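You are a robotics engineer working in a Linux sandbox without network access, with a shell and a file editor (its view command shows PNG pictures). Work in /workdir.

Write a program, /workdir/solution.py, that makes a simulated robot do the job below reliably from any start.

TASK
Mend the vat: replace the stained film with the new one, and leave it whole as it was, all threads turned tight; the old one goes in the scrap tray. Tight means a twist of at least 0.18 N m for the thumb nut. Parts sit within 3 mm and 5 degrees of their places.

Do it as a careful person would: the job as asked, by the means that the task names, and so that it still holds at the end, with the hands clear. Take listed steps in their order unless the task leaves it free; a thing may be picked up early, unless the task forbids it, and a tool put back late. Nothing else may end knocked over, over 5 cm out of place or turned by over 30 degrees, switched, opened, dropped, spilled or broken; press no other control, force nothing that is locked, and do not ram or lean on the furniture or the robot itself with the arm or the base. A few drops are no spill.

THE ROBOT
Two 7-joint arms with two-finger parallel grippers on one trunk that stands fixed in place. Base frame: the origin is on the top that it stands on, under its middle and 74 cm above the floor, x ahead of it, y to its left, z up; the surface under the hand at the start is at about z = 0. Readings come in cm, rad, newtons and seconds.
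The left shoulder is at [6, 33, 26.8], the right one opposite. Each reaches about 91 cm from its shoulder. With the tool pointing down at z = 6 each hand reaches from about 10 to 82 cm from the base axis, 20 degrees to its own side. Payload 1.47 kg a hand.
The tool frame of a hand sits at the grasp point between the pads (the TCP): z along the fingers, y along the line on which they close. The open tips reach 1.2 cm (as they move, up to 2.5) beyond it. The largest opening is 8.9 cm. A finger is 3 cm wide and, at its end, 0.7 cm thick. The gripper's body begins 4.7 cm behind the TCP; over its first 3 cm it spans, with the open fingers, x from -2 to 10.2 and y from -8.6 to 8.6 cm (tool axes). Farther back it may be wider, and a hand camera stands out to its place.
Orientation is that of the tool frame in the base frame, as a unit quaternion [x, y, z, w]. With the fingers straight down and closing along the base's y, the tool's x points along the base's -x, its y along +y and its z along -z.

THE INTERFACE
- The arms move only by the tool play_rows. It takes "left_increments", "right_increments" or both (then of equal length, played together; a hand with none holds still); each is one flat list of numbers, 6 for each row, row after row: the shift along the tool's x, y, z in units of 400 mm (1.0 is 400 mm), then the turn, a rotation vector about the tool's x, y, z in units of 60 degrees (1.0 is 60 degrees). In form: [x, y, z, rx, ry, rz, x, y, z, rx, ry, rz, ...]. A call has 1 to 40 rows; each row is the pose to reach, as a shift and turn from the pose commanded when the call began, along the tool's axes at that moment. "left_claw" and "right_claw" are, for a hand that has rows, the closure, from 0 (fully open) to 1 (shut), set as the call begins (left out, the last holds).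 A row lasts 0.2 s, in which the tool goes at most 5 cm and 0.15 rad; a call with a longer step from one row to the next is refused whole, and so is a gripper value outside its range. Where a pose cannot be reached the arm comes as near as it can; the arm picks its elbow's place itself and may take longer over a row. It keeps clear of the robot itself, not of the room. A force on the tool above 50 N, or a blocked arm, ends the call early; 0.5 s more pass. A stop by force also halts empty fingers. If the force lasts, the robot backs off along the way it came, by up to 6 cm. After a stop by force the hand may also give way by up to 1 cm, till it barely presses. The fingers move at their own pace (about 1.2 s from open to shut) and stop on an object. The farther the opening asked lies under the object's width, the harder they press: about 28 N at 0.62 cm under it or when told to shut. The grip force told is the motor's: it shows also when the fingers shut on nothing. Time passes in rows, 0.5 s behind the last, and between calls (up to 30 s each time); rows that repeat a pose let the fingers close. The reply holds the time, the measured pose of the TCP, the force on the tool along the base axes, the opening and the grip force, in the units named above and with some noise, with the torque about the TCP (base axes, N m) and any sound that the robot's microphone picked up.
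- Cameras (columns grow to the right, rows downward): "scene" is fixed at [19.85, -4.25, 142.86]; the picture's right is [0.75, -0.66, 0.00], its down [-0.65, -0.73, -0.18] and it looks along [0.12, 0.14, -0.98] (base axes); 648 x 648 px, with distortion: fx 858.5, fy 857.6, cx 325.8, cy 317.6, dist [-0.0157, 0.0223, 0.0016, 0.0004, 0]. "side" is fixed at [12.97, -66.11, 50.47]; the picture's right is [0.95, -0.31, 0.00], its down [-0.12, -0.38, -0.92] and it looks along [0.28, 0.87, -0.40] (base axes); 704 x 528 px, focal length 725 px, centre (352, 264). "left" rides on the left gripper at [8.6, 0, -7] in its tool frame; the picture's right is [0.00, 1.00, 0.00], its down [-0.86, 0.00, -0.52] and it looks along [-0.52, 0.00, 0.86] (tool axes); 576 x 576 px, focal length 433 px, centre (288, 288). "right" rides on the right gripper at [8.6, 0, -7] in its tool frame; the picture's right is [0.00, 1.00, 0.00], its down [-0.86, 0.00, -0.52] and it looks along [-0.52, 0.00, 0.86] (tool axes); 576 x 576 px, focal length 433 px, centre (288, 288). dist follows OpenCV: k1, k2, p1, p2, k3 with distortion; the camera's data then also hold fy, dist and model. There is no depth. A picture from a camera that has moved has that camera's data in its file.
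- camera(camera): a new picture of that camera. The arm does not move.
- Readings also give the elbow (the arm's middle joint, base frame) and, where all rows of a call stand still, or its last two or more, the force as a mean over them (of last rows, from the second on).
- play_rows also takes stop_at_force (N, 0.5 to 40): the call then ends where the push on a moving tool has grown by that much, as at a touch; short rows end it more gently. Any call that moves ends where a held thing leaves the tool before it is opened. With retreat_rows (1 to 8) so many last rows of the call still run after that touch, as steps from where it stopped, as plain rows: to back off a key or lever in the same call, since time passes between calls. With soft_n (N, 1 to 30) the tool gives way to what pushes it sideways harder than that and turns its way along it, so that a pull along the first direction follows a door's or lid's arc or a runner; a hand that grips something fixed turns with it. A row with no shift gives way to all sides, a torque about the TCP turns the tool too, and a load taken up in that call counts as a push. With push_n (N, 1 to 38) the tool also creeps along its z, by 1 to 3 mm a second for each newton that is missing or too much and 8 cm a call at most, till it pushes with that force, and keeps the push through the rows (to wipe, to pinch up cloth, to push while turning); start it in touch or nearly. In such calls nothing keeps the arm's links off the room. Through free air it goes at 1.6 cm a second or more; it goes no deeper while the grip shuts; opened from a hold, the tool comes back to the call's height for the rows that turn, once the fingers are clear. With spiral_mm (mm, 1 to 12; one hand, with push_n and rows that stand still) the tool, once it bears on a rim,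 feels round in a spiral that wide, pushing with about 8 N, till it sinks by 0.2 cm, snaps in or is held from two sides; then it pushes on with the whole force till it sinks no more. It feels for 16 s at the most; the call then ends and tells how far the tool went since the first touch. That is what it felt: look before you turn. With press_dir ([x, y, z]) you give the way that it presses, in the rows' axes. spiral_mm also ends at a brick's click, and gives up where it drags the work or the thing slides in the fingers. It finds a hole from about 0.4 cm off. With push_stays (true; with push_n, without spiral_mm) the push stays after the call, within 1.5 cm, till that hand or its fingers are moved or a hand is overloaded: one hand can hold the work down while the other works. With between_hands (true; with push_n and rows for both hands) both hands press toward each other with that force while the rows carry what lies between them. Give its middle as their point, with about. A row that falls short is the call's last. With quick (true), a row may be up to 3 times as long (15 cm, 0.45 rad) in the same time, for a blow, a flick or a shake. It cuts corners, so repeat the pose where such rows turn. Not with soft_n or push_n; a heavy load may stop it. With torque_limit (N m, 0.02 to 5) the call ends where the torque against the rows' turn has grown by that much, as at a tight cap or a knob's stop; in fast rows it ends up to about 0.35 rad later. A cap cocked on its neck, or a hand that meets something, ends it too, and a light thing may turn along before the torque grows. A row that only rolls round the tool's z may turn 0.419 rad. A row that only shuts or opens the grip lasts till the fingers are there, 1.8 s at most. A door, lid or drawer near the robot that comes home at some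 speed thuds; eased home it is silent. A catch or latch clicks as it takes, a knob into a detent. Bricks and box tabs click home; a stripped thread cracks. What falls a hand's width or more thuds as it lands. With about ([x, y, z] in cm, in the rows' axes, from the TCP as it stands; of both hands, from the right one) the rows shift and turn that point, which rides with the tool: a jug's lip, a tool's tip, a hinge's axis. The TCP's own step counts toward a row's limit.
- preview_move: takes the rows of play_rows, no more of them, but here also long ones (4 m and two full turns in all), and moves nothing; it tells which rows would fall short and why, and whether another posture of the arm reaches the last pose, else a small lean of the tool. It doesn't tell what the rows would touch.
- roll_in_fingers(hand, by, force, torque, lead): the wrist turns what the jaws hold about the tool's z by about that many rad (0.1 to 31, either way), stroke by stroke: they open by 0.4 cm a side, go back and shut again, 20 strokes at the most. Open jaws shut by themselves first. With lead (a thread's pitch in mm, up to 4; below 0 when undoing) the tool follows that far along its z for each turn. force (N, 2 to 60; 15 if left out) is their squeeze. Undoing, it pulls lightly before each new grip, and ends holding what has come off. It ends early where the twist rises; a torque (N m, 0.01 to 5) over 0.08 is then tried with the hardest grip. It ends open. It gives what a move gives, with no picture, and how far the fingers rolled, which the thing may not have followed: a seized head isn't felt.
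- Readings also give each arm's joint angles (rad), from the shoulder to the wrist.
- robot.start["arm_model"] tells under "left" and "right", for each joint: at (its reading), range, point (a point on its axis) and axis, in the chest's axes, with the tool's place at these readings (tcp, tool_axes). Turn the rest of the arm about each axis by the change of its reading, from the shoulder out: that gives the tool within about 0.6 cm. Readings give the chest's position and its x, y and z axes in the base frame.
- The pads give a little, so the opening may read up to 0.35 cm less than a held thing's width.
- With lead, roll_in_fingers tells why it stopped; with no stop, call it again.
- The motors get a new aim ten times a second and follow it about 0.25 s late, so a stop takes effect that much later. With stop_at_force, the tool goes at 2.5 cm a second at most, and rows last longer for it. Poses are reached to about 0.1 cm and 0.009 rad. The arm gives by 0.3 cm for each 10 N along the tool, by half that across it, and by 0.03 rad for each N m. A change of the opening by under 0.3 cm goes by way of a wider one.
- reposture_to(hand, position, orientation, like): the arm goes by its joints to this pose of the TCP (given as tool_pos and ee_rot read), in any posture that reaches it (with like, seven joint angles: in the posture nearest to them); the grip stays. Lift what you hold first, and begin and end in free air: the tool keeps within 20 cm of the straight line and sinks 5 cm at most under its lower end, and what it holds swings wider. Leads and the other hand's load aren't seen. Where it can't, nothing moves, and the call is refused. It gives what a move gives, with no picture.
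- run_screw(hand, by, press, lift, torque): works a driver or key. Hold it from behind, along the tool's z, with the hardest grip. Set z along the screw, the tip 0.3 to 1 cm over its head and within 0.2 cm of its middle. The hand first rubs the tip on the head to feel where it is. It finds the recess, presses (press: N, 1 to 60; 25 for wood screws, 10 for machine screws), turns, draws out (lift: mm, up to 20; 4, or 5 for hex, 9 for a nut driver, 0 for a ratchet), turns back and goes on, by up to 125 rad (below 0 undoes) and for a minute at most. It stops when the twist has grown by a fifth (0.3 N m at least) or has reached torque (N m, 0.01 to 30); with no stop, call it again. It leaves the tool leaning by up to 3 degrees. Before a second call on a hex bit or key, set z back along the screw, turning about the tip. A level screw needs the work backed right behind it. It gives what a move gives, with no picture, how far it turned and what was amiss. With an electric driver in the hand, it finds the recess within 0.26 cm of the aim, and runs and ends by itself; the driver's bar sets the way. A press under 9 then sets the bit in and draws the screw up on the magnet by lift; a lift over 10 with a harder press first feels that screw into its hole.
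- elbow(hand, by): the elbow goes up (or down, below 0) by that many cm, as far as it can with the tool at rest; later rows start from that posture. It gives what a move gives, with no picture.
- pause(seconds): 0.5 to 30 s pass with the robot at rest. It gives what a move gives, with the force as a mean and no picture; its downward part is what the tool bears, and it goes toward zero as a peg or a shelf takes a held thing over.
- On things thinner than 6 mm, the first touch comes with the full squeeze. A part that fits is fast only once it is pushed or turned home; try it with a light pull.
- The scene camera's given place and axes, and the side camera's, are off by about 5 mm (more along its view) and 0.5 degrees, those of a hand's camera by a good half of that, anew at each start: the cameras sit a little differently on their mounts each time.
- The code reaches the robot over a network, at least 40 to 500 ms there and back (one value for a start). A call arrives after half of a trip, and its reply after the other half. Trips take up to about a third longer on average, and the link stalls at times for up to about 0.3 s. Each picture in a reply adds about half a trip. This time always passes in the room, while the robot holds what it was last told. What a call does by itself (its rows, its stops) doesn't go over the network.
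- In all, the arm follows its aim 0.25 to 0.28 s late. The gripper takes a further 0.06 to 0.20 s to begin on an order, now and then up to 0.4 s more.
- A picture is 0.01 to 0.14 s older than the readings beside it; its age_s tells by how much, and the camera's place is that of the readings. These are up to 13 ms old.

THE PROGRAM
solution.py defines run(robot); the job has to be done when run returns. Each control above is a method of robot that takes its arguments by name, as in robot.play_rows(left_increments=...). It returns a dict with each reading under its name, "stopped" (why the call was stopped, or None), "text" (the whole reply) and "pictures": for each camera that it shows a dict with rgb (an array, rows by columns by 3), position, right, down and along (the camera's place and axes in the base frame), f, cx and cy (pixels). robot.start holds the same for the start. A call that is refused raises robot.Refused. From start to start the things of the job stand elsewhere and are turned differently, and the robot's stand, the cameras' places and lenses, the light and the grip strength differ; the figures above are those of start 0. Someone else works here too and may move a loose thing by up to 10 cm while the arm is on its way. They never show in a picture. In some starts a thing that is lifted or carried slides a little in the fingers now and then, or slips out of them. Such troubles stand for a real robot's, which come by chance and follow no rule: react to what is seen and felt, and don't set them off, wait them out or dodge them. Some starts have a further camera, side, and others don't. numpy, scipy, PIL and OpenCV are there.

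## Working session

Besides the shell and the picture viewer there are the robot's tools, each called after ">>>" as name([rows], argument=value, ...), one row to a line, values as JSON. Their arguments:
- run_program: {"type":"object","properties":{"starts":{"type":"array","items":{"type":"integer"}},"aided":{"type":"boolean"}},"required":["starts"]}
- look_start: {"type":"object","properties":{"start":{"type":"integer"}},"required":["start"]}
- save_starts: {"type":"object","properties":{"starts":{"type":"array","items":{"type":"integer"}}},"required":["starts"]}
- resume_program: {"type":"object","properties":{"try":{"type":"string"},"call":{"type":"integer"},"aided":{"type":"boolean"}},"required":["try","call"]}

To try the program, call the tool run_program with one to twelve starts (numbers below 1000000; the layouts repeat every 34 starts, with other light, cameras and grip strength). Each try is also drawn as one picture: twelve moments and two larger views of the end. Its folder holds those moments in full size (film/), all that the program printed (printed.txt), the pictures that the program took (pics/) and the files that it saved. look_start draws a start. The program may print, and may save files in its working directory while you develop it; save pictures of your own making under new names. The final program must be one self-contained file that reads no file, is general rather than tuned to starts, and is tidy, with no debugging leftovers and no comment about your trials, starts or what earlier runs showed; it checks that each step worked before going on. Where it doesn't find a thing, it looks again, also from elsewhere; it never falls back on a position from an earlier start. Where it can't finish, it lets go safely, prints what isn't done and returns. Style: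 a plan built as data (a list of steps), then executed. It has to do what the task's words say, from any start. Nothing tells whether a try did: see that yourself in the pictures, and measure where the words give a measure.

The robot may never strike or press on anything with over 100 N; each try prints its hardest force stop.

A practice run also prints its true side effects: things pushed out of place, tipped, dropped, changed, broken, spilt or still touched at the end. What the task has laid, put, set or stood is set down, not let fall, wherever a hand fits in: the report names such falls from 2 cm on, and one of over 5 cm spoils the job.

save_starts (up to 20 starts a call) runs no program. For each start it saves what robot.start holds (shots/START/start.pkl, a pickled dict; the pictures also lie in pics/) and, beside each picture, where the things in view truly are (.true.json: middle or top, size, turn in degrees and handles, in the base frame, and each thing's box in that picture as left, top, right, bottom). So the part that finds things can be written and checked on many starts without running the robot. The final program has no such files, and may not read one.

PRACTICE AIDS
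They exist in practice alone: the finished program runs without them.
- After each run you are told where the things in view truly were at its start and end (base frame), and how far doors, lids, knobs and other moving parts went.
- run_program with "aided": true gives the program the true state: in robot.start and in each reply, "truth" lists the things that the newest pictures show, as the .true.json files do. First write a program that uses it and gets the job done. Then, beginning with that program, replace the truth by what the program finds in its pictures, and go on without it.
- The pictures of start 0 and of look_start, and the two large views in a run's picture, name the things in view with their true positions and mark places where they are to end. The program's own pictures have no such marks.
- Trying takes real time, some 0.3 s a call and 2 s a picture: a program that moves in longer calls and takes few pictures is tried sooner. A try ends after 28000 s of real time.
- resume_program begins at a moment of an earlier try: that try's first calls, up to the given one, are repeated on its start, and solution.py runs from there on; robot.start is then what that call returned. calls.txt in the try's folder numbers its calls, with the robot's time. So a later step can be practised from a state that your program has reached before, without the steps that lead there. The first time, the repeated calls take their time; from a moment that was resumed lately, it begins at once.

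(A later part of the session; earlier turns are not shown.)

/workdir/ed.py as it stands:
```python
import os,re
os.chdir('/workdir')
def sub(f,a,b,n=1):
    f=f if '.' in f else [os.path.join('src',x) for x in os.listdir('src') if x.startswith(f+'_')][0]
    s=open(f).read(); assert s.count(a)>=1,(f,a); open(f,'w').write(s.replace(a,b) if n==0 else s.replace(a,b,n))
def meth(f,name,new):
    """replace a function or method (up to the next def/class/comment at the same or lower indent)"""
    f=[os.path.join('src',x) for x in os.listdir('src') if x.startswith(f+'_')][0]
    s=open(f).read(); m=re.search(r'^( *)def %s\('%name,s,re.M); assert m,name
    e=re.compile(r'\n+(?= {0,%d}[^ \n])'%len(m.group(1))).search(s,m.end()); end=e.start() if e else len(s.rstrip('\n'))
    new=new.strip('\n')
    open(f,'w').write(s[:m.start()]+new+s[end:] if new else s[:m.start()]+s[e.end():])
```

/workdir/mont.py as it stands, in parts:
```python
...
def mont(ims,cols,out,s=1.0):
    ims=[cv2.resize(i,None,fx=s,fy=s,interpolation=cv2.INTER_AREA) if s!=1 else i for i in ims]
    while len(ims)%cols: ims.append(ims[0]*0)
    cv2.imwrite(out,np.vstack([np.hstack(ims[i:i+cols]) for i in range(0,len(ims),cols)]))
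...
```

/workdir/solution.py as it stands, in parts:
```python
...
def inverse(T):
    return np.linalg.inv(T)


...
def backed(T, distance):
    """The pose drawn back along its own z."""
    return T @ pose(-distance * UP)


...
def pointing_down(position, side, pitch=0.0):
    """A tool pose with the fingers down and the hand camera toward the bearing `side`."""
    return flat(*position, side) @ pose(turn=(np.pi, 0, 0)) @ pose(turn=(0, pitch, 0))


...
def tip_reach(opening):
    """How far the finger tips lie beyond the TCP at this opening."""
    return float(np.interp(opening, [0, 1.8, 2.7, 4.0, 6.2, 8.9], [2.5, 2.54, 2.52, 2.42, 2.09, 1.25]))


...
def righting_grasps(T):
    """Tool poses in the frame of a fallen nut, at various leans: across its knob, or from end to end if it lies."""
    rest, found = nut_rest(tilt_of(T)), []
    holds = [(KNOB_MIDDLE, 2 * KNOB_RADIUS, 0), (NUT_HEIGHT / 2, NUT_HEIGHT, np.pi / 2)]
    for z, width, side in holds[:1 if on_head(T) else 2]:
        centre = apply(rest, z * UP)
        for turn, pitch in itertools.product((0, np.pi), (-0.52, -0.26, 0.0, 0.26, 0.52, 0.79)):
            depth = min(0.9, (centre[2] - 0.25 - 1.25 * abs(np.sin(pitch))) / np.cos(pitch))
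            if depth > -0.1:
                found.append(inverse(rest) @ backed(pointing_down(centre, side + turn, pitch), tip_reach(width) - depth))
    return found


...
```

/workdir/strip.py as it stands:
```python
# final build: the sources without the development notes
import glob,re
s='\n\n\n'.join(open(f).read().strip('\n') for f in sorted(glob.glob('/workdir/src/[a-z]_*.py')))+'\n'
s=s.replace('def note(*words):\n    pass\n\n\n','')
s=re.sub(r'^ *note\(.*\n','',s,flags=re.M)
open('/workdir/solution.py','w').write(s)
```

```bash
cd /workdir && python3 - <<'P'
from ed import *
sub('f','''                found.append(inverse(rest) @ backed(pointing_down(centre, side + turn, pitch), tip_reach(width) - depth))
''','''                tool = backed(pointing_down(centre, side + turn, pitch), tip_reach(width) - depth)
                found.append(inverse(rest) @ tool)
''')
P
python3 strip.py && python3 -m py_compile solution.py && awk 'length>120 {print FILENAME": "FNR": "length}' solution.py; cp -r src src_036; cp solution.py solution_036.py; sed -n 1032,1047p solution.py; tail -40 solution.py
```

```text
def righting_grasps(T):
    """Tool poses in the frame of a fallen nut, at various leans: across its knob, or from end to end if it lies."""
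    rest, found = nut_rest(tilt_of(T)), []
    holds = [(KNOB_MIDDLE, 2 * KNOB_RADIUS, 0), (NUT_HEIGHT / 2, NUT_HEIGHT, np.pi / 2)]
    for z, width, side in holds[:1 if on_head(T) else 2]:
        centre = apply(rest, z * UP)
        for turn, pitch in itertools.product((0, np.pi), (-0.52, -0.26, 0.0, 0.26, 0.52, 0.79)):
            depth = min(0.9, (centre[2] - 0.25 - 1.25 * abs(np.sin(pitch))) / np.cos(pitch))
            if depth > -0.1:
                tool = backed(pointing_down(centre, side + turn, pitch), tip_reach(width) - depth)
                found.append(inverse(rest) @ tool)
    return found


    ("screw on the second nut", Job.screw_on, ("second nut",)),
    ("tighten the second nut", Job.tighten, ("second nut",)),
    ("tighten the first nut", Job.tighten, ("first nut",)),
    ("put the vat back in its place", Job.put_back, ()),
    ("look at the scrap tray again", Job.find, ("tray",)),
    ("look at the stained film again", Job.find, ("stained film",)),
    ("see that the stained film is in the tray", Job.scrap, ("stained film",)),
    ("look over the mended vat", Job.find, ("foot",)),
    ("take the hands away", Job.stand_clear, ()),
]
ATTEMPTS, NEW_GRIP_AT = 8, (2, 5)


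def carry_out(job, title, step, arguments):
    """Tries a step of the plan several times, and tells whether it worked."""
    for attempt in range(ATTEMPTS):
        try:
            if attempt:
                job.recover()
            if attempt in NEW_GRIP_AT or job.active.load not in arguments:
                job.unload()
            step(job, *arguments)
            return True
        except Trouble as trouble:
            print(f"{title}: {trouble}")
    return False


def run(robot):
    job, steps = Job(robot), list(PLAN)
    try:
        while steps and carry_out(job, *steps[0]):
            steps.pop(0)
    except Exception as error:
        print(f"{steps[0][0]}: {error!r}")
    if steps:
        job.give_up()
        print("Not done: " + "; ".join(title for title, _, _ in steps))
    else:
        print("The vat is mended.")
```

>>> run_program(starts=[159,160,161,162,163,164,165,166,167,168,169,170])

```text
start 159: the program ran to its end; ended at 884 s after 477 calls; force stops 0; side effects: none; picture: runs/036_start159/film.png
truly, at the start (base frame, cm): vat foot middle [23.6, -10.6, 2.5], turned -134.0 degrees; new film middle [23.3, -25.9, 0.5], turned -20.0 degrees; seal frame middle [23.6, -10.6, 2.2], turned -134.0 degrees; vat wall middle [23.6, -10.6, 4.0], turned -134.0 degrees; thumb nut middle [29.9, -4.1, 5.3], turned -134.0 degrees; thumb nut middle [17.3, -17.0, 5.3], turned -134.0 degrees; stained film middle [23.6, -10.6, 1.4], turned -134.0 degrees; scrap tray top [34.6, 14.5, 0.4], turned 0.0 degrees; vat leaflet middle [61.9, -7.7, 13.3], turned -92.0 degrees; scrap tray middle [34.6, 14.5, 1.3], turned 0.0 degrees; radar scanner middle [39.4, -54.5, 0.8], turned -93.0 degrees; life raft middle [33.1, -55.5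, 1.1], turned -92.0 degrees; towing post middle [25.6, -55.5, 1.4], turned -86.0 degrees
truly, at the end (base frame, cm): vat foot middle [23.6, -10.6, 2.5], turned -134.0 degrees; new film middle [23.5, -10.6, 1.3], turned 46.0 degrees; seal frame middle [23.6, -10.5, 2.2], turned -134.0 degrees; vat wall middle [23.6, -10.6, 4.0], turned -134.0 degrees; thumb nut middle [29.9, -4.1, 5.3], turned -11.0 degrees; thumb nut middle [17.3, -17.0, 5.3], turned -111.0 degrees; stained film middle [34.4, 15.5, 0.9], turned -180.0 degrees; scrap tray top [34.6, 14.5, 0.4], turned 0.0 degrees; towing post middle [25.6, -55.5, 1.4], turned -86.0 degrees; life raft middle [33.1, -55.5, 1.1], turned -92.0 degrees; bollard middle [25.6, -62.5, 1.0], turned -102.0 degrees; smoke stack middle [33.1, -62.5, 2.0], turned -81.0 degrees; crane post middle [25.6, -69.5, 2.2], turned -101.0 degrees; radar scanner middle [39.4, -54.5, 0.8], turned -93.0 degrees; anchor windlass middle [33.1, -69.5, 1.2], turned -89.0 degrees; crane jib middle [39.7, -62.7, 1.2], turned -92.0 degrees
The vat is mended.

start 160: the program ran to its end; ended at 913 s after 464 calls; force stops 0; side effects: none; picture: runs/036_start160/film.png
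truly, at the start (base frame, cm): vat foot middle [18.7, -8.8, 2.5], turned -43.0 degrees; new film middle [39.4, -38.3, 0.5], turned 6.0 degrees; seal frame middle [18.7, -8.8, 2.2], turned -43.0 degrees; vat wall middle [18.7, -8.8, 4.0], turned -43.0 degrees; thumb nut middle [12.1, -2.7, 5.3], turned -43.0 degrees; thumb nut middle [25.3, -14.9, 5.3], turned -43.0 degrees; stained film middle [18.7, -8.8, 1.4], turned -43.0 degrees; scrap tray top [34.6, 19.5, 0.4], turned 0.0 degrees; vat leaflet middle [62.8, -1.1, 13.3], turned -88.0 degrees; scrap tray middle [34.6, 19.5, 1.3], turned 0.0 degrees; radar scanner middle [39.4, -49.5, 0.8], turned -93.0 degrees; life raft middle [33.1, -50.5, 1.1], turned -92.0 degrees; towing post middle [25.6, -50.5, 1.4], turned -86.0 degrees
truly, at the end (base frame, cm): vat foot middle [18.7, -8.9, 2.5], turned -43.0 degrees; new film middle [18.6, -9.0, 1.3], turned -43.0 degrees; seal frame middle [18.7, -8.9, 2.2], turned -43.0 degrees; vat wall middle [18.6, -8.9, 4.0], turned -43.0 degrees; thumb nut middle [12.1, -2.8, 5.3], turned 176.0 degrees; thumb nut middle [25.2, -15.1, 5.3], turned -111.0 degrees; stained film middle [34.3, 20.4, 0.9], turned 180.0 degrees; scrap tray top [34.6, 19.5, 0.4], turned 0.0 degrees; towing post middle [25.6, -50.5, 1.4], turned -86.0 degrees; battery pack middle [18.8, 57.0, 1.1], turned -101.0 degrees; vent cap middle [28.3, 57.0, 1.3], turned -90.0 degrees; bollard middle [25.6, -57.5, 1.0], turned -102.0 degrees; smoke stack middle [33.1, -57.5, 2.0], turned -81.0 degrees; life raft middle [33.1, -50.5, 1.1], turned -92.0 degrees; anchor windlass middle [33.1, -64.5, 1.2], turned -89.0 degrees; radar scanner middle [39.4, -49.5, 0.8], turned -93.0 degrees
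The vat is mended.

start 161: the program ran to its end; ended at 975 s after 465 calls; force stops 0; side effects: none; picture: runs/036_start161/film.png
truly, at the start (base frame, cm): vat foot middle [16.5, -10.3, 2.5], turned -67.0 degrees; new film middle [31.7, -34.4, 0.5], turned 12.0 degrees; seal frame middle [16.5, -10.3, 2.2], turned -67.0 degrees; vat wall middle [16.5, -10.3, 4.0], turned -67.0 degrees; thumb nut middle [13.0, -2.0, 5.3], turned -67.0 degrees; thumb nut middle [20.0, -18.6, 5.3], turned -67.0 degrees; stained film middle [16.5, -10.3, 1.4], turned -67.0 degrees; scrap tray top [34.6, 14.5, 0.4], turned 0.0 degrees; vat leaflet middle [59.0, -19.4, 13.3], turned -102.0 degrees; scrap tray middle [34.6, 14.5, 1.3], turned 0.0 degrees; radar scanner middle [39.4, -54.5, 0.8], turned -93.0 degrees; life raft middle [33.1, -55.5, 1.1], turned -92.0 degrees; towing post middle [25.6, -55.5, 1.4], turned -86.0 degrees
truly, at the end (base frame, cm): vat foot middle [16.4, -10.4, 2.5], turned -68.0 degrees; new film middle [16.4, -10.4, 1.3], turned 112.0 degrees; seal frame middle [16.4, -10.4, 2.2], turned -68.0 degrees; vat wall middle [16.4, -10.4, 4.0], turned -67.0 degrees; thumb nut middle [12.9, -2.0, 5.3], turned 19.0 degrees; thumb nut middle [19.8, -18.7, 5.3], turned 115.0 degrees; stained film middle [34.6, 15.4, 0.9], turned -180.0 degrees; scrap tray top [34.6, 14.5, 0.4], turned 0.0 degrees; battery pack middle [18.8, 52.0, 1.1], turned -101.0 degrees; vent cap middle [28.3, 52.0, 1.3], turned -90.0 degrees; towing post middle [25.6, -55.5, 1.4], turned -86.0 degrees; life raft middle [33.1, -55.5, 1.1], turned -92.0 degrees; bollard middle [25.6, -62.5, 1.0], turned -102.0 degrees; smoke stack middle [33.1, -62.5, 2.0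], turned -81.0 degrees; crane post middle [25.6, -69.5, 2.2], turned -101.0 degrees; radar scanner middle [39.4, -54.5, 0.8], turned -93.0 degrees
The vat is mended.

start 162: the program ran to its end; ended at 958 s after 497 calls; force stops 0; side effects: none; picture: runs/036_start162/film.png
truly, at the start (base frame, cm): vat foot middle [17.2, -10.6, 2.5], turned -16.0 degrees; new film middle [37.9, -10.1, 0.5], turned 22.0 degrees; seal frame middle [17.2, -10.6, 2.2], turned -16.0 degrees; vat wall middle [17.2, -10.6, 4.0], turned -16.0 degrees; thumb nut middle [8.6, -8.1, 5.3], turned -16.0 degrees; thumb nut middle [25.9, -13.1, 5.3], turned -16.0 degrees; stained film middle [17.2, -10.6, 1.4], turned -16.0 degrees; scrap tray top [38.6, 13.7, 0.4], turned -84.0 degrees; vat leaflet middle [61.3, 1.7, 13.3], turned -92.0 degrees; scrap tray middle [38.6, 13.7, 1.3], turned -84.0 degrees; radar scanner middle [39.4, -34.5, 0.8], turned -93.0 degrees; life raft middle [33.1, -35.5, 1.1], turned -92.0 degrees; smoke stack middle [33.1, -42.5, 2.0], turned -81.0 degrees; crane jib middle [39.7, -42.7, 1.2], turned -92.0 degrees; deckhouse middle [47.1, -43.0, 1.7], turned -91.0 degrees; towing post middle [25.6, -35.5, 1.4], turned -86.0 degrees
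truly, at the end (base frame, cm): vat foot middle [17.3, -10.7, 2.5], turned -16.0 degrees; new film middle [17.3, -10.7, 1.3], turned -16.0 degrees; seal frame middle [17.3, -10.7, 2.2], turned -16.0 degrees; vat wall middle [17.3, -10.7, 4.0], turned -16.0 degrees; thumb nut middle [8.7, -8.1, 5.3], turned 127.0 degrees; thumb nut middle [26.0, -13.2, 5.3], turned 136.0 degrees; stained film middle [39.7, 13.4, 0.9], turned 95.0 degrees; scrap tray top [38.6, 13.7, 0.4], turned -84.0 degrees; crane post middle [25.6, -49.5, 2.2], turned -101.0 degrees; bollard middle [25.6, -42.5, 1.0], turned -102.0 degrees; anchor windlass middle [33.1, -49.5, 1.2], turned -89.0 degrees; smoke stack middle [33.1, -42.5, 2.0], turned -81.0 degrees; mast middle [39.6, -51.5, 2.6], turned -88.0 degrees; towing post middle [25.6, -35.5, 1.4], turned -86.0 degrees; tug hull middle [30.1, -74.0, 3.7], turned -90.0 degrees; crane jib middle [39.7, -42.7, 1.2], turned -92.0 degrees
screw on the first nut: the fingers did not close on the first nut
The vat is mended.

start 163: the program ran to its end; ended at 790 s after 446 calls; force stops 0; side effects: none; picture: runs/036_start163/film.png
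truly, at the start (base frame, cm): vat foot middle [20.4, -14.4, 2.5], turned -64.0 degrees; new film middle [25.5, -30.9, 0.5], turned 11.0 degrees; seal frame middle [20.4, -14.4, 2.2], turned -64.0 degrees; vat wall middle [20.4, -14.4, 4.0], turned -64.0 degrees; thumb nut middle [16.4, -6.3, 5.3], turned -64.0 degrees; thumb nut middle [24.4, -22.5, 5.3], turned -64.0 degrees; stained film middle [20.4, -14.4, 1.4], turned -64.0 degrees; scrap tray top [34.6, 14.5, 0.4], turned 0.0 degrees; vat leaflet middle [59.6, -7.9, 13.3], turned -92.0 degrees; scrap tray middle [34.6, 14.5, 1.3], turned 0.0 degrees; radar scanner middle [39.4, -54.5, 0.8], turned -93.0 degrees; life raft middle [33.1, -55.5, 1.1], turned -92.0 degrees; towing post middle [25.6, -55.5, 1.4], turned -86.0 degrees
truly, at the end (base frame, cm): vat foot middle [20.3, -14.4, 2.5], turned -64.0 degrees; new film middle [20.3, -14.4, 1.3], turned 116.0 degrees; seal frame middle [20.3, -14.4, 2.2], turned -64.0 degrees; vat wall middle [20.3, -14.4, 4.0], turned -64.0 degrees; thumb nut middle [16.3, -6.4, 5.3], turned 94.0 degrees; thumb nut middle [24.3, -22.5, 5.3], turned 81.0 degrees; stained film middle [34.5, 15.4, 0.9], turned -180.0 degrees; scrap tray top [34.6, 14.5, 0.4], turned 0.0 degrees; towing post middle [25.6, -55.5, 1.4], turned -86.0 degrees; vent cap middle [28.3, 52.0, 1.3], turned -90.0 degrees; battery pack middle [18.8, 52.0, 1.1], turned -101.0 degrees; life raft middle [33.1, -55.5, 1.1], turned -92.0 degrees; bollard middle [25.6, -62.5, 1.0], turned -102.0 degrees; charcoal cartridge middle [36.8, 58.0, 2.9], turned -90.0 degrees; smoke stack middle [33.1, -62.5, 2.0], turned -81.0 degrees; radar scanner middle [39.4, -54.5, 0.8], turned -93.0 degrees
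The vat is mended.

start 164: the program ran to its end; ended at 863 s after 452 calls; force stops 0; side effects: none; picture: runs/036_start164/film.png
truly, at the start (base frame, cm): vat foot middle [30.3, -19.8, 2.5], turned -64.0 degrees; new film middle [36.6, -34.1, 0.5], turned 17.0 degrees; seal frame middle [30.3, -19.8, 2.2], turned -64.0 degrees; vat wall middle [30.3, -19.8, 4.0], turned -64.0 degrees; thumb nut middle [26.3, -11.7, 5.3], turned -64.0 degrees; thumb nut middle [34.3, -27.9, 5.3], turned -64.0 degrees; stained film middle [30.3, -19.8, 1.4], turned -64.0 degrees; scrap tray top [34.6, 14.5, 0.4], turned 0.0 degrees; vat leaflet middle [61.6, -14.1, 13.3], turned -83.0 degrees; scrap tray middle [34.6, 14.5, 1.3], turned 0.0 degrees; radar scanner middle [39.4, -54.5, 0.8], turned -93.0 degrees; deckhouse middle [47.1, -63.0, 1.7], turned -91.0 degrees; crane jib middle [39.7, -62.7, 1.2], turned -92.0 degrees; tug leaflet middle [63.0, -72.0, 13.3], turned -90.0 degrees
truly, at the end (base frame, cm): vat foot middle [30.2, -19.8, 2.5], turned -63.0 degrees; new film middle [30.2, -19.9, 1.3], turned 117.0 degrees; seal frame middle [30.3, -19.9, 2.2], turned -64.0 degrees; vat wall middle [30.2, -19.8, 4.0], turned -64.0 degrees; thumb nut middle [26.2, -11.8, 5.3], turned 70.0 degrees; thumb nut middle [34.3, -27.9, 5.3], turned -64.0 degrees; stained film middle [34.4, 15.4, 0.9], turned -180.0 degrees; scrap tray top [34.6, 14.5, 0.4], turned 0.0 degrees; vent cap middle [28.3, 52.0, 1.3], turned -90.0 degrees; battery pack middle [18.8, 52.0, 1.1], turned -101.0 degrees; towing post middle [25.6, -55.5, 1.4], turned -86.0 degrees; life raft middle [33.1, -55.5, 1.1], turned -92.0 degrees; bollard middle [25.6, -62.5, 1.0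], turned -102.0 degrees; charcoal cartridge middle [36.8, 58.0, 2.9], turned -90.0 degrees; radar scanner middle [39.4, -54.5, 0.8], turned -93.0 degrees; filter chassis middle [26.8, 73.0, 1.1], turned -90.0 degrees
The vat is mended.

start 165: the program ran to its end; ended at 931 s after 427 calls; force stops 0; side effects: none; picture: runs/036_start165/film.png
truly, at the start (base frame, cm): vat foot middle [30.7, -3.4, 2.5], turned -66.0 degrees; new film middle [35.3, -27.9, 0.5], turned 0.0 degrees; seal frame middle [30.7, -3.4, 2.2], turned -66.0 degrees; vat wall middle [30.7, -3.4, 4.0], turned -66.0 degrees; thumb nut middle [27.1, 4.9, 5.3], turned -66.0 degrees; thumb nut middle [34.3, -11.6, 5.3], turned -66.0 degrees; stained film middle [30.7, -3.4, 1.4], turned -66.0 degrees; scrap tray top [34.6, 24.5, 0.4], turned 0.0 degrees; vat leaflet middle [63.0, -12.9, 13.3], turned -89.0 degrees; scrap tray middle [34.6, 24.5, 1.3], turned 0.0 degrees
truly, at the end (base frame, cm): vat foot middle [30.7, -3.4, 2.5], turned -67.0 degrees; new film middle [30.8, -3.4, 1.3], turned 113.0 degrees; seal frame middle [30.7, -3.4, 2.2], turned -67.0 degrees; vat wall middle [30.7, -3.3, 4.0], turned -67.0 degrees; thumb nut middle [27.1, 4.9, 5.3], turned 41.0 degrees; thumb nut middle [34.3, -11.6, 5.3], turned -122.0 degrees; stained film middle [34.0, 25.5, 0.9], turned -179.0 degrees; scrap tray top [34.6, 24.5, 0.4], turned 0.0 degrees; crane post middle [25.6, -59.5, 2.2], turned -101.0 degrees; bollard middle [25.6, -52.5, 1.0], turned -102.0 degrees; towing post middle [25.6, -45.5, 1.4], turned -86.0 degrees; smoke stack middle [33.1, -52.5, 2.0], turned -81.0 degrees; battery pack middle [18.8, 62.0, 1.1], turned -101.0 degrees; vent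 cap middle [28.3, 62.0, 1.3], turned -90.0 degrees; life raft middle [33.1, -45.5, 1.1], turned -92.0 degrees; crane jib middle [39.7, -52.7, 1.2], turned -92.0 degrees
The vat is mended.

start 166: the program ran to its end; ended at 926 s after 496 calls; force stops 0; side effects: none; picture: runs/036_start166/film.png
truly, at the start (base frame, cm): vat foot middle [20.3, -14.7, 2.5], turned -122.0 degrees; new film middle [27.2, -43.7, 0.5], turned 17.0 degrees; seal frame middle [20.3, -14.7, 2.2], turned -122.0 degrees; vat wall middle [20.3, -14.7, 4.0], turned -122.0 degrees; thumb nut middle [25.0, -7.0, 5.3], turned -122.0 degrees; thumb nut middle [15.6, -22.4, 5.3], turned -122.0 degrees; stained film middle [20.3, -14.7, 1.4], turned -122.0 degrees; scrap tray top [29.6, 9.5, 0.4], turned 0.0 degrees; vat leaflet middle [56.5, -13.3, 13.3], turned -89.0 degrees; scrap tray middle [29.6, 9.5, 1.3], turned 0.0 degrees; radar scanner middle [34.4, -59.5, 0.8], turned -93.0 degrees; deckhouse middle [42.1, -68.0, 1.7], turned -91.0 degrees
truly, at the end (base frame, cm): vat foot middle [20.2, -14.8, 2.5], turned -122.0 degrees; new film middle [20.2, -14.8, 1.3], turned 58.0 degrees; seal frame middle [20.3, -14.8, 2.2], turned -122.0 degrees; vat wall middle [20.3, -14.8, 4.0], turned -122.0 degrees; thumb nut middle [25.0, -7.1, 5.3], turned 168.0 degrees; thumb nut middle [15.5, -22.4, 5.3], turned -99.0 degrees; stained film middle [29.7, 8.5, 0.9], turned -180.0 degrees; scrap tray top [29.6, 9.5, 0.4], turned 0.0 degrees; vent cap middle [23.3, 47.0, 1.3], turned -90.0 degrees; charcoal cartridge middle [31.8, 53.0, 2.9], turned -90.0 degrees; towing post middle [20.6, -60.5, 1.4], turned -86.0 degrees; battery pack middle [13.8, 47.0,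 1.1], turned -101.0 degrees; life raft middle [28.1, -60.5, 1.1], turned -92.0 degrees; radar scanner middle [34.4, -59.5, 0.8], turned -93.0 degrees; smoke stack middle [28.1, -67.5, 2.0], turned -81.0 degrees; bollard middle [20.6, -67.5, 1.0], turned -102.0 degrees
The vat is mended.

start 167: the program ran to its end; ended at 1190 s after 559 calls; force stops 0; side effects: none; picture: runs/036_start167/film.png
truly, at the start (base frame, cm): vat foot middle [16.5, -13.0, 2.5], turned -36.0 degrees; new film middle [36.6, -40.6, 0.5], turned 11.0 degrees; seal frame middle [16.5, -13.0, 2.2], turned -36.0 degrees; vat wall middle [16.5, -13.0, 4.0], turned -36.0 degrees; thumb nut middle [9.3, -7.7, 5.3], turned -36.0 degrees; thumb nut middle [23.8, -18.4, 5.3], turned -36.0 degrees; stained film middle [16.5, -13.0, 1.4], turned -36.0 degrees; scrap tray top [34.6, 14.5, 0.4], turned 0.0 degrees; scrap tray middle [34.6, 14.5, 1.3], turned 0.0 degrees; vat leaflet middle [62.5, -24.5, 13.3], turned -92.0 degrees; radar scanner middle [39.4, -54.5, 0.8], turned -93.0 degrees; life raft middle [33.1, -55.5, 1.1], turned -92.0 degrees; deckhouse middle [47.1, -63.0, 1.7], turned -91.0 degrees; crane jib middle [39.7, -62.7, 1.2], turned -92.0 degrees; smoke stack middle [33.1, -62.5, 2.0], turned -81.0 degrees; towing post middle [25.6, -55.5, 1.4], turned -86.0 degrees
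truly, at the end (base frame, cm): vat foot middle [16.5, -13.1, 2.5], turned -37.0 degrees; new film middle [16.5, -13.1, 1.3], turned -37.0 degrees; seal frame middle [16.5, -13.1, 2.2], turned -37.0 degrees; vat wall middle [16.5, -13.1, 4.0], turned -37.0 degrees; thumb nut middle [9.3, -7.7, 5.3], turned 39.0 degrees; thumb nut middle [23.7, -18.5, 5.3], turned 150.0 degrees; stained film middle [34.6, 15.5, 0.9], turned -179.0 degrees; scrap tray top [34.6, 14.5, 0.4], turned 0.0 degrees; towing post middle [25.6, -55.5, 1.4], turned -86.0 degrees; battery pack middle [18.8, 52.0, 1.1], turned -101.0 degrees; vent cap middle [28.3, 52.0, 1.3], turned -90.0 degrees; life raft middle [33.1, -55.5, 1.1], turned -92.0 degrees; bollard middle [25.6, -62.5, 1.0], turned -102.0 degrees; smoke stack middle [33.1, -62.5, 2.0], turned -81.0 degrees; charcoal cartridge middle [36.8, 58.0, 2.9], turned -90.0 degrees; crane post middle [25.6, -69.5, 2.2], turned -101.0 degrees
screw on the first nut: the fingers did not close on the first nut
screw on the first nut: the first nut has moved
screw on the first nut: the first nut has moved
The vat is mended.

start 168: the program ran to its end; ended at 843 s after 470 calls; force stops 0; side effects: none; picture: runs/036_start168/film.png
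truly, at the start (base frame, cm): vat foot middle [34.0, -8.3, 2.5], turned -82.0 degrees; new film middle [37.0, -33.1, 0.5], turned -16.0 degrees; seal frame middle [34.0, -8.3, 2.2], turned -82.0 degrees; vat wall middle [34.0, -8.3, 4.0], turned -82.0 degrees; thumb nut middle [32.7, 0.6, 5.3], turned -82.0 degrees; thumb nut middle [35.2, -17.2, 5.3], turned -82.0 degrees; stained film middle [34.0, -8.3, 1.4], turned -82.0 degrees; scrap tray top [34.6, 19.5, 0.4], turned 0.0 degrees; vat leaflet middle [60.9, -3.8, 13.3], turned -94.0 degrees; scrap tray middle [34.6, 19.5, 1.3], turned 0.0 degrees; radar scanner middle [39.4, -49.5, 0.8], turned -93.0 degrees; life raft middle [33.1, -50.5, 1.1], turned -92.0 degrees; towing post middle [25.6, -50.5, 1.4], turned -86.0 degrees
truly, at the end (base frame, cm): vat foot middle [33.9, -8.3, 2.5], turned -82.0 degrees; new film middle [33.9, -8.4, 1.3], turned 98.0 degrees; seal frame middle [33.9, -8.4, 2.2], turned -82.0 degrees; vat wall middle [34.0, -8.3, 4.0], turned -82.0 degrees; thumb nut middle [32.6, 0.6, 5.3], turned -136.0 degrees; thumb nut middle [35.2, -17.2, 5.3], turned -34.0 degrees; stained film middle [34.5, 21.3, 0.9], turned -179.0 degrees; scrap tray top [34.6, 19.5, 0.4], turned 0.0 degrees; towing post middle [25.6, -50.5, 1.4], turned -86.0 degrees; bollard middle [25.6, -57.5, 1.0], turned -102.0 degrees; smoke stack middle [33.1, -57.5, 2.0], turned -81.0 degrees; crane post middle [25.6, -64.5, 2.2], turned -101.0 degrees; life raft middle [33.1, -50.5, 1.1], turned -92.0 degrees; anchor windlass middle [33.1, -64.5, 1.2], turned -89.0 degrees; radar scanner middle [39.4, -49.5, 0.8], turned -93.0 degrees; crane jib middle [39.7, -57.7, 1.2], turned -92.0 degrees
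lay the stained film in the scrap tray: the right hand met something on its way down
The vat is mended.

start 169: the program ran to its end; ended at 871 s after 456 calls; force stops 0; side effects: none; picture: runs/036_start169/film.png
truly, at the start (base frame, cm): vat foot middle [15.6, -10.6, 2.5], turned -119.0 degrees; new film middle [24.0, -32.1, 0.5], turned -8.0 degrees; seal frame middle [15.6, -10.6, 2.2], turned -119.0 degrees; vat wall middle [15.6, -10.6, 4.0], turned -119.0 degrees; thumb nut middle [19.9, -2.7, 5.3], turned -119.0 degrees; thumb nut middle [11.3, -18.5, 5.3], turned -119.0 degrees; stained film middle [15.6, -10.6, 1.4], turned -119.0 degrees; scrap tray top [34.6, 14.5, 0.4], turned 0.0 degrees; vat leaflet middle [55.6, -19.8, 13.3], turned -94.0 degrees; scrap tray middle [34.6, 14.5, 1.3], turned 0.0 degrees; radar scanner middle [39.4, -54.5, 0.8], turned -93.0 degrees; life raft middle [33.1, -55.5, 1.1], turned -92.0 degrees; towing post middle [25.6, -55.5, 1.4], turned -86.0 degrees
truly, at the end (base frame, cm): vat foot middle [15.6, -10.7, 2.5], turned -119.0 degrees; new film middle [15.6, -10.7, 1.3], turned 61.0 degrees; seal frame middle [15.6, -10.7, 2.2], turned -119.0 degrees; vat wall middle [15.6, -10.8, 4.0], turned -119.0 degrees; thumb nut middle [19.9, -2.8, 5.3], turned -166.0 degrees; thumb nut middle [11.3, -18.6, 5.3], turned -56.0 degrees; stained film middle [34.4, 15.7, 0.9], turned 180.0 degrees; scrap tray top [34.6, 14.5, 0.4], turned 0.0 degrees; towing post middle [25.6, -55.5, 1.4], turned -86.0 degrees; life raft middle [33.1, -55.5, 1.1], turned -92.0 degrees; bollard middle [25.6, -62.5, 1.0], turned -102.0 degrees; smoke stack middle [33.1, -62.5, 2.0], turned -81.0 degrees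; crane post middle [25.6, -69.5, 2.2], turned -101.0 degrees; radar scanner middle [39.4, -54.5, 0.8], turned -93.0 degrees; anchor windlass middle [33.1, -69.5, 1.2], turned -89.0 degrees; crane jib middle [39.7, -62.7, 1.2], turned -92.0 degrees
The vat is mended.

start 170: the program ran to its end; ended at 1145 s after 622 calls; force stops 0; side effects: none; picture: runs/036_start170/film.png
truly, at the start (base frame, cm): vat foot middle [15.3, 13.7, 2.5], turned -59.0 degrees; new film middle [36.1, -1.7, 0.5], turned 18.0 degrees; seal frame middle [15.3, 13.7, 2.2], turned -59.0 degrees; vat wall middle [15.3, 13.7, 4.0], turned -59.0 degrees; thumb nut middle [10.7, 21.4, 5.3], turned -59.0 degrees; thumb nut middle [19.9, 5.9, 5.3], turned -59.0 degrees; stained film middle [15.3, 13.7, 1.4], turned -59.0 degrees; scrap tray top [34.6, 44.5, 0.4], turned 0.0 degrees; scrap tray middle [34.6, 44.5, 1.3], turned 0.0 degrees; vat leaflet middle [62.1, 2.9, 13.3], turned -91.0 degrees; radar scanner middle [39.4, -24.5, 0.8], turned -93.0 degrees; vent cap middle [28.3, 82.0, 1.3], turned -90.0 degrees; life raft middle [33.1, -25.5, 1.1], turned -92.0 degrees
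truly, at the end (base frame, cm): vat foot middle [15.3, 13.7, 2.5], turned -59.0 degrees; new film middle [15.3, 13.7, 1.3], turned -59.0 degrees; seal frame middle [15.3, 13.7, 2.2], turned -59.0 degrees; vat wall middle [15.3, 13.7, 4.0], turned -60.0 degrees; thumb nut middle [10.8, 21.4, 5.3], turned -102.0 degrees; thumb nut middle [19.9, 5.9, 5.3], turned -30.0 degrees; stained film middle [34.4, 45.4, 0.9], turned 0.0 degrees; scrap tray top [34.6, 44.5, 0.4], turned 0.0 degrees; tug hull middle [30.1, -64.0, 3.7], turned -90.0 degrees; crane post middle [25.6, -39.5, 2.2], turned -101.0 degrees; scrap tray middle [34.6, 44.5, 1.3], turned 0.0 degrees; anchor windlass middle [33.1, -39.5, 1.2], turned -89.0 degrees; mast middle [39.6, -41.5, 2.6], turned -88.0 degrees; bollard middle [25.6, -32.5, 1.0], turned -102.0 degrees; smoke stack middle [33.1, -32.5, 2.0], turned -81.0 degrees; crane jib middle [39.7, -32.7, 1.2], turned -92.0 degrees
take off the wall: the left hand did not arrive: stopped in row 13 (left hand): the held thing left the tool; the commanded pose is now the measured one
screw on the first nut: the left hand met something on its way down
screw on the first nut: the right hand met something on its way down
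The vat is mended.
```

View /workdir/runs/036_start170/film.png

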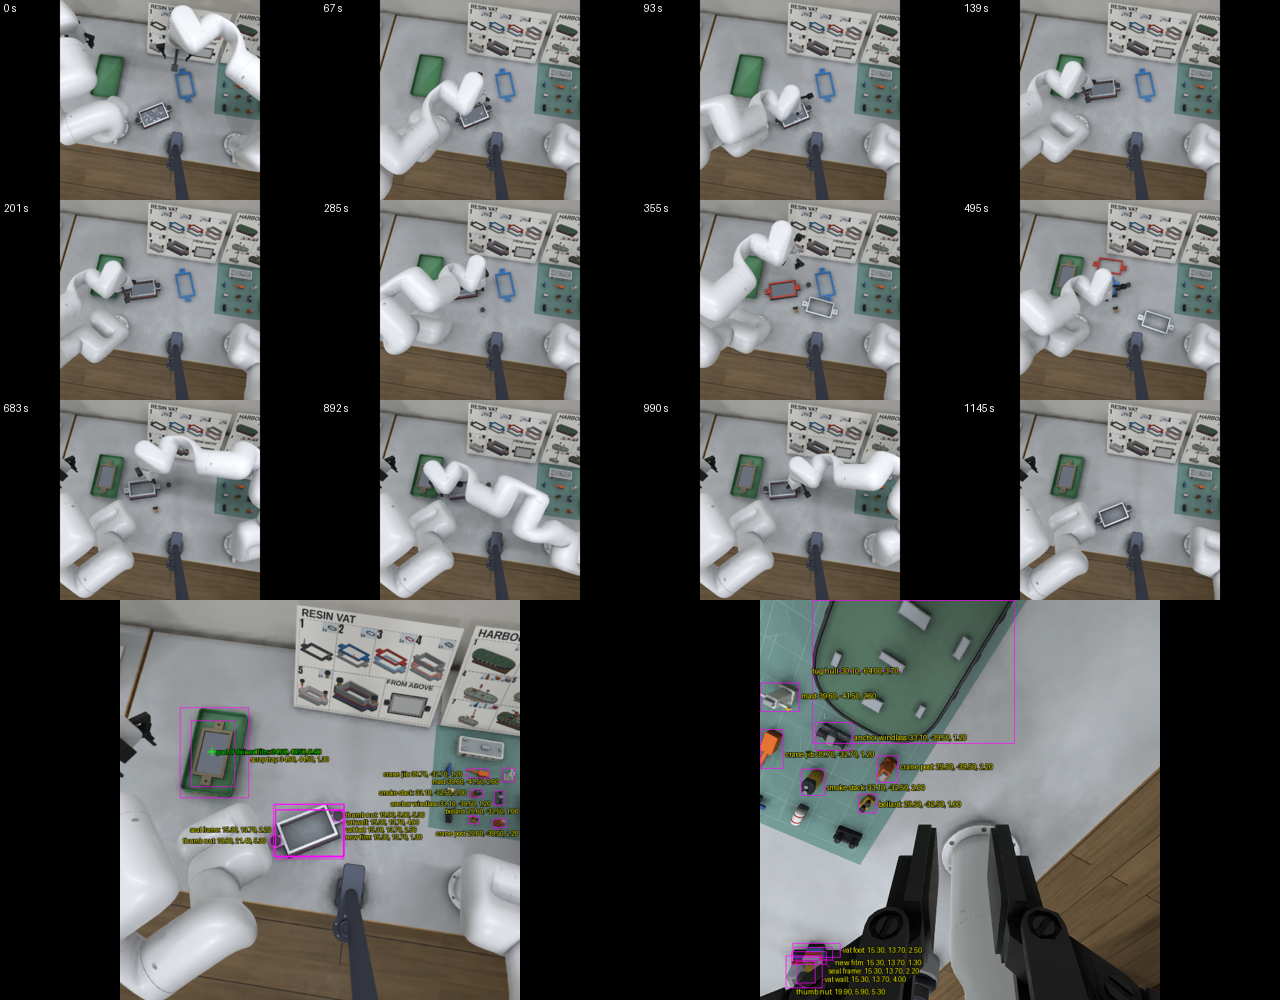

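```bash
cd /workdir && for s in 170; do ls runs/036_start$s | head; head -c 1500 runs/036_start$s/calls.txt; echo; cat runs/036_start$s/printed.txt | head -20; ls runs/036_start$s/pics | wc -l; done; cat mont.py
```

```text
calls.txt
film
film.png
pics
printed.txt
solution.py
1 0.2 s preview_move
2 5.4 s play_rows
3 6.8 s play_rows
4 7.0 s camera
5 7.4 s preview_move
6 10.0 s play_rows
7 10.2 s preview_move
8 15.4 s play_rows
9 16.8 s play_rows
10 16.9 s camera
11 17.1 s preview_move
12 19.6 s play_rows
13 19.7 s camera
14 19.9 s preview_move
15 23.5 s play_rows
16 23.6 s preview_move
17 27.2 s play_rows
18 27.4 s camera
19 45.5 s preview_move
20 49.1 s play_rows
21 49.9 s preview_move
22 54.3 s play_rows
23 54.4 s camera
24 55.5 s preview_move
25 58.3 s play_rows
26 58.4 s camera
27 66.5 s preview_move
28 69.3 s play_rows
29 69.5 s camera
30 71.1 s preview_move
31 73.9 s play_rows
32 74.1 s camera
33 75.6 s preview_move
34 78.6 s play_rows
35 78.7 s camera
36 82.1 s preview_move
37 86.7 s play_rows
38 86.8 s camera
39 87.5 s preview_move
40 88.6 s play_rows
41 93.2 s play_rows
42 94.2 s play_rows
43 95.2 s play_rows
44 96.2 s play_rows
45 97.2 s play_rows
46 98.6 s play_rows
47 98.7 s preview_move
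48 100.5 s play_rows
49 105.7 s play_rows
50 108.1 s play_rows
51 109.1 s play_rows
52 110.1 s play_rows
53 111.3 s pause
54 112.9 s play_rows
55 114.2 s play_rows
56 115.6 s play_rows
57 115.7 s camera
58 117.2 s preview_move
59 120.2 s play_rows
60 120.3 s camera
61 120.8 s preview_move
62 121.8 s play_rows
63 126.5 s play_rows
64 127.5 s play_rows
65 128.5 s play_rows
66 129.5 s play_rows
67 129.6 s preview_move
68 133.4 s play_rows
69 133.6 s preview_move
70 138.6 s play_rows
71 138.7 s preview_move
72 143.1 s play_rows
73 143.2 s preview_move
74 14
take off the wall: the left hand did not arrive: stopped in row 13 (left hand): the held thing left the tool; the commanded pose is now the measured one
screw on the first nut: the left hand met something on its way down
screw on the first nut: the right hand met something on its way down
The vat is mended.
184
import pickle,cv2,numpy as np,glob,sys
def mont(ims,cols,out,s=1.0):
    ims=[cv2.resize(i,None,fx=s,fy=s,interpolation=cv2.INTER_AREA) if s!=1 else i for i in ims]
    while len(ims)%cols: ims.append(ims[0]*0)
    cv2.imwrite(out,np.vstack([np.hstack(ims[i:i+cols]) for i in range(0,len(ims),cols)]))
def load(d,n): return pickle.load(open(glob.glob(f'{d}/{int(n):02d}_*.pkl')[0],'rb'))
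if __name__=='__main__':
    d=sys.argv[1]; ims=[]
    for n in sys.argv[4:]:
        im=load(d,n)['pic']['rgb'][:,:,::-1].copy(); cv2.putText(im,n,(5,25),0,0.8,(0,0,255),2); ims.append(im)
    mont(ims,int(sys.argv[2]),'v/a.jpg',float(sys.argv[3]))
```

```bash
cd /workdir && ls runs/036_start170/film; ls runs/036_start170/pics | grep png | tr '\n' ' ' | head -c 2500; grep -n camera runs/036_start170/calls.txt | awk '{printf "%s@%s ", $1,$2}' | head -c 2500
```

```text
00_0s.png
01_67s.png
02_93s.png
03_139s.png
04_201s.png
05_285s.png
06_355s.png
07_495s.png
08_683s.png
09_892s.png
10_990s.png
11_1145s.png
000_left.png 000_right.png 000_scene.png 000_side.png 005_right.png 012_left.png 015_left.png 021_right.png 028_left.png 031_left.png 035_left.png 039_left.png 042_left.png 046_left.png 070_left.png 074_left.png 126_left.png 130_left.png 135_left.png 139_left.png 182_left.png 185_left.png 191_left.png 194_left.png 201_left.png 209_left.png 213_left.png 216_left.png 219_left.png 222_left.png 230_left.png 233_left.png 239_left.png 242_left.png 249_left.png 253_left.png 258_left.png 261_left.png 264_left.png 274_left.png 277_left.png 283_left.png 286_left.png 293_left.png 296_left.png 316_left.png 319_left.png 328_left.png 332_left.png 347_left.png 350_left.png 357_left.png 360_left.png 375_left.png 378_left.png 388_left.png 391_left.png 394_left.png 400_right.png 404_right.png 407_right.png 410_right.png 413_right.png 416_right.png 425_right.png 428_right.png 431_right.png 434_right.png 442_right.png 445_right.png 450_right.png 453_right.png 461_right.png 464_right.png 470_right.png 475_right.png 483_right.png 486_right.png 539_right.png 543_right.png 550_right.png 553_right.png 593_right.png 596_right.png 616_right.png 619_right.png 636_right.png 639_right.png 659_right.png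 665_left.png 668_left.png 672_left.png 4:4@7.0 10:10@16.9 13:13@19.7 18:18@27.4 23:23@54.4 26:26@58.4 29:29@69.5 32:32@74.1 35:35@78.7 38:38@86.8 57:57@115.7 60:60@120.3 104:104@208.2 107:107@212.3 112:112@220.7 115:115@224.1 153:153@306.8 156:156@310.2 161:161@318.7 164:164@322.4 171:171@334.0 178:178@346.6 181:181@355.3 184:184@358.4 187:187@363.0 190:190@367.3 197:197@378.3 200:200@383.9 205:205@394.3 208:208@397.8 215:215@409.7 218:218@415.9 223:223@426.8 226:226@431.5 229:229@435.8 238:238@450.2 241:241@456.1 246:246@467.9 249:249@472.4 256:256@482.9 259:259@489.2 277:277@529.2 280:280@532.0 289:289@544.5 292:292@549.4 306:306@579.4 309:309@583.2 316:316@593.5 319:319@599.1 333:333@630.0 336:336@635.3 345:345@655.1 348:348@660.0 351:351@664.5 357:357@678.5 360:360@686.1 363:363@693.5 366:366@701.4 369:369@708.3 372:372@716.9 380:380@735.6 383:383@738.8 386:386@744.5 389:389@749.8 396:396@762.4 399:399@765.6 404:404@774.1 407:407@779.4 415:415@792.8 418:418@797.5 423:423@805.2 428:428@814.4 436:436@826.5 439:439@830.4 490:490@935.1 493:493@940.0 500:500@950.3 503:503@952.7 542:542@1034.8 545:545@1040.0 564:564@1059.9 567:567@1063.2 584:584@1081.7 587:587@1086.3 606:606@1115.6 612:612@1126.8 615:615@1129.5 619:619@1137.3 
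```

```bash
cd /workdir && cat > mp.py <<'P'
import sys,cv2
from mont import mont
d=sys.argv[1]; ims=[]
for n in sys.argv[4:]:
    im=cv2.resize(cv2.imread(f'{d}/{n}.png'),(576,576)); cv2.putText(im,n,(5,25),0,0.8,(0,0,255),2); ims.append(im)
mont(ims,int(sys.argv[2]),'v/a.jpg',float(sys.argv[3]))
P
python3 mp.py runs/036_start170 4 0.62 pics/191_left pics/194_left pics/201_left pics/209_left film/06_355s pics/388_left pics/391_left pics/394_left pics/425_right pics/428_right pics/431_right pics/434_right
```

```text
(no output)
```

View /workdir/v/a.jpg

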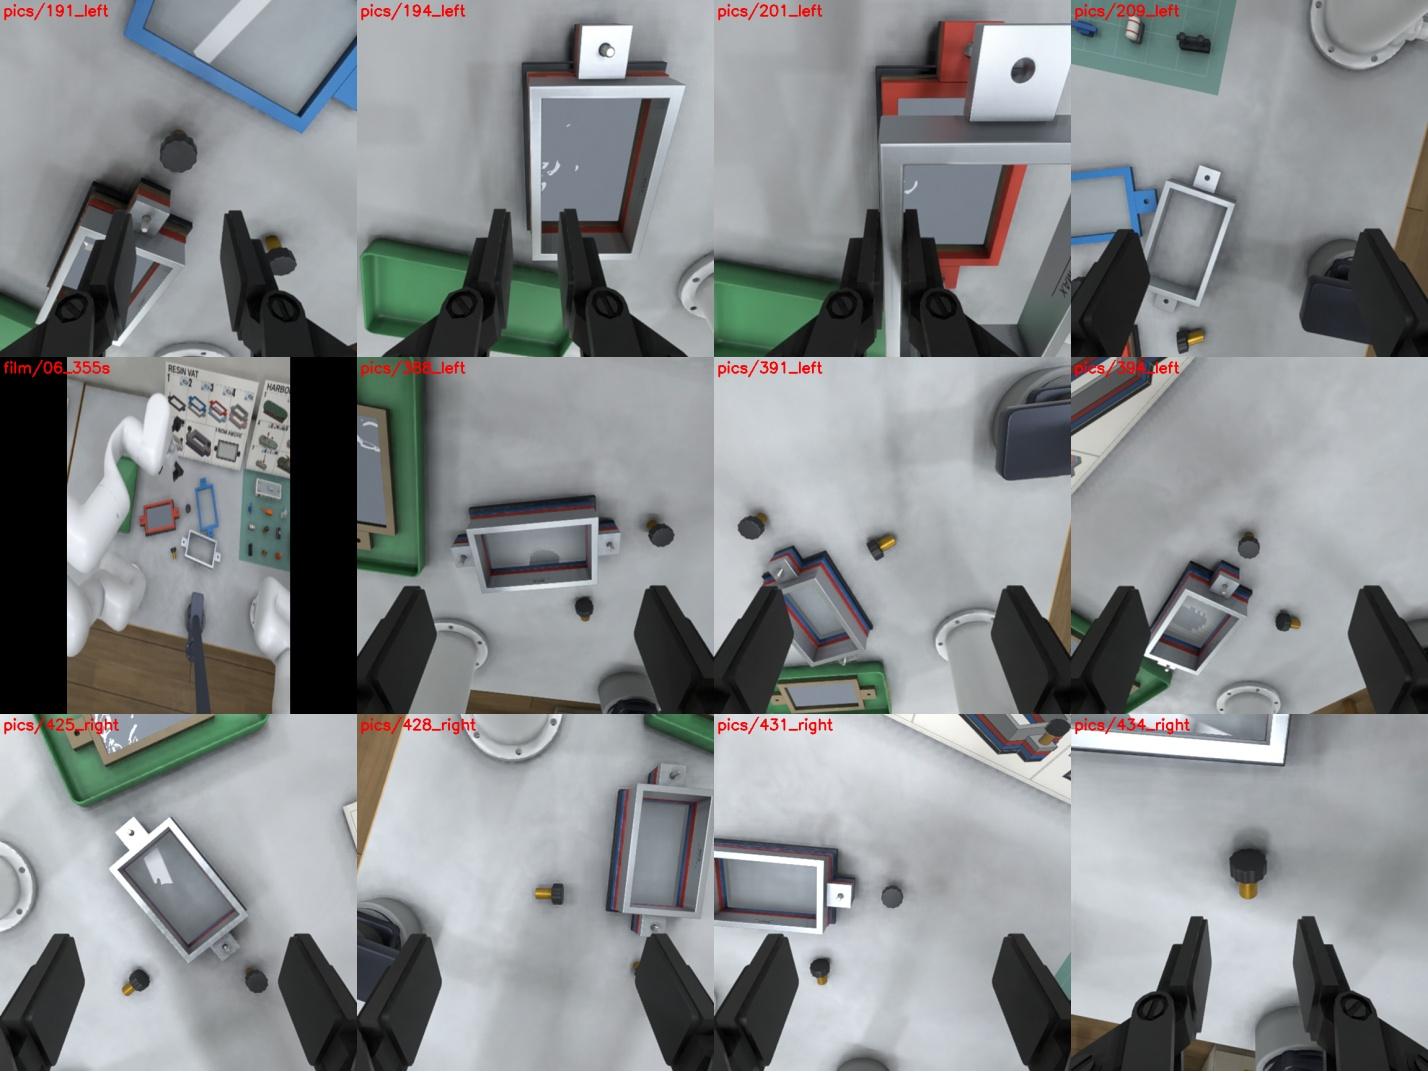

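```bash
cd /workdir && python3 mp.py runs/036_start170 4 0.62 pics/378_left pics/416_right pics/434_right pics/442_right pics/445_right pics/450_right pics/453_right pics/461_right; sed -n 334,346p runs/036_start170/calls.txt | tr '\n' ';'; echo; sed -n 370,382p runs/036_start170/calls.txt | tr '\n' ';'; echo; cat runs/036_start170/pics/378_left.json; echo;  cat runs/036_start170/pics/416_right.json; echo; cat runs/036_start170/pics/434_right.json
```

```text
334 631.4 s preview_move;335 635.2 s play_rows;336 635.3 s camera;337 637.5 s preview_move;338 638.5 s play_rows;339 642.9 s play_rows;340 644.1 s play_rows;341 648.4 s play_rows;342 648.6 s preview_move;343 653.8 s play_rows;344 655.0 s play_rows;345 655.1 s camera;346 655.8 s preview_move;
370 714.6 s preview_move;371 716.8 s play_rows;372 716.9 s camera;373 718.9 s preview_move;374 720.0 s play_rows;375 724.8 s play_rows;376 726.0 s play_rows;377 730.2 s play_rows;378 730.4 s preview_move;379 735.5 s play_rows;380 735.6 s camera;381 736.3 s preview_move;382 738.7 s play_rows;
{"position": [26.89, 16.01, 20.59], "right": [-0.3424, 0.9395, -0.0005], "down": [0.9116, 0.3321, -0.2421], "along": [-0.2273, -0.0834, -0.9703], "f": 433.0, "cx": 288.0, "cy": 288.0, "age_s": 0.045}
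{"position": [26.13, 16.06, 20.29], "right": [-0.3504, 0.9366, 0.0028], "down": [0.909, 0.3408, -0.2398], "along": [-0.2256, -0.0815, -0.9708], "f": 433.0, "cx": 288.0, "cy": 288.0, "age_s": 0.021}
{"position": [27.84, 16.25, 18.97], "right": [0.3482, -0.9374, 0.0009], "down": [-0.8032, -0.2979, 0.5157], "along": [-0.4832, -0.1803, -0.8567], "f": 433.0, "cx": 288.0, "cy": 288.0, "age_s": 0.04}
```

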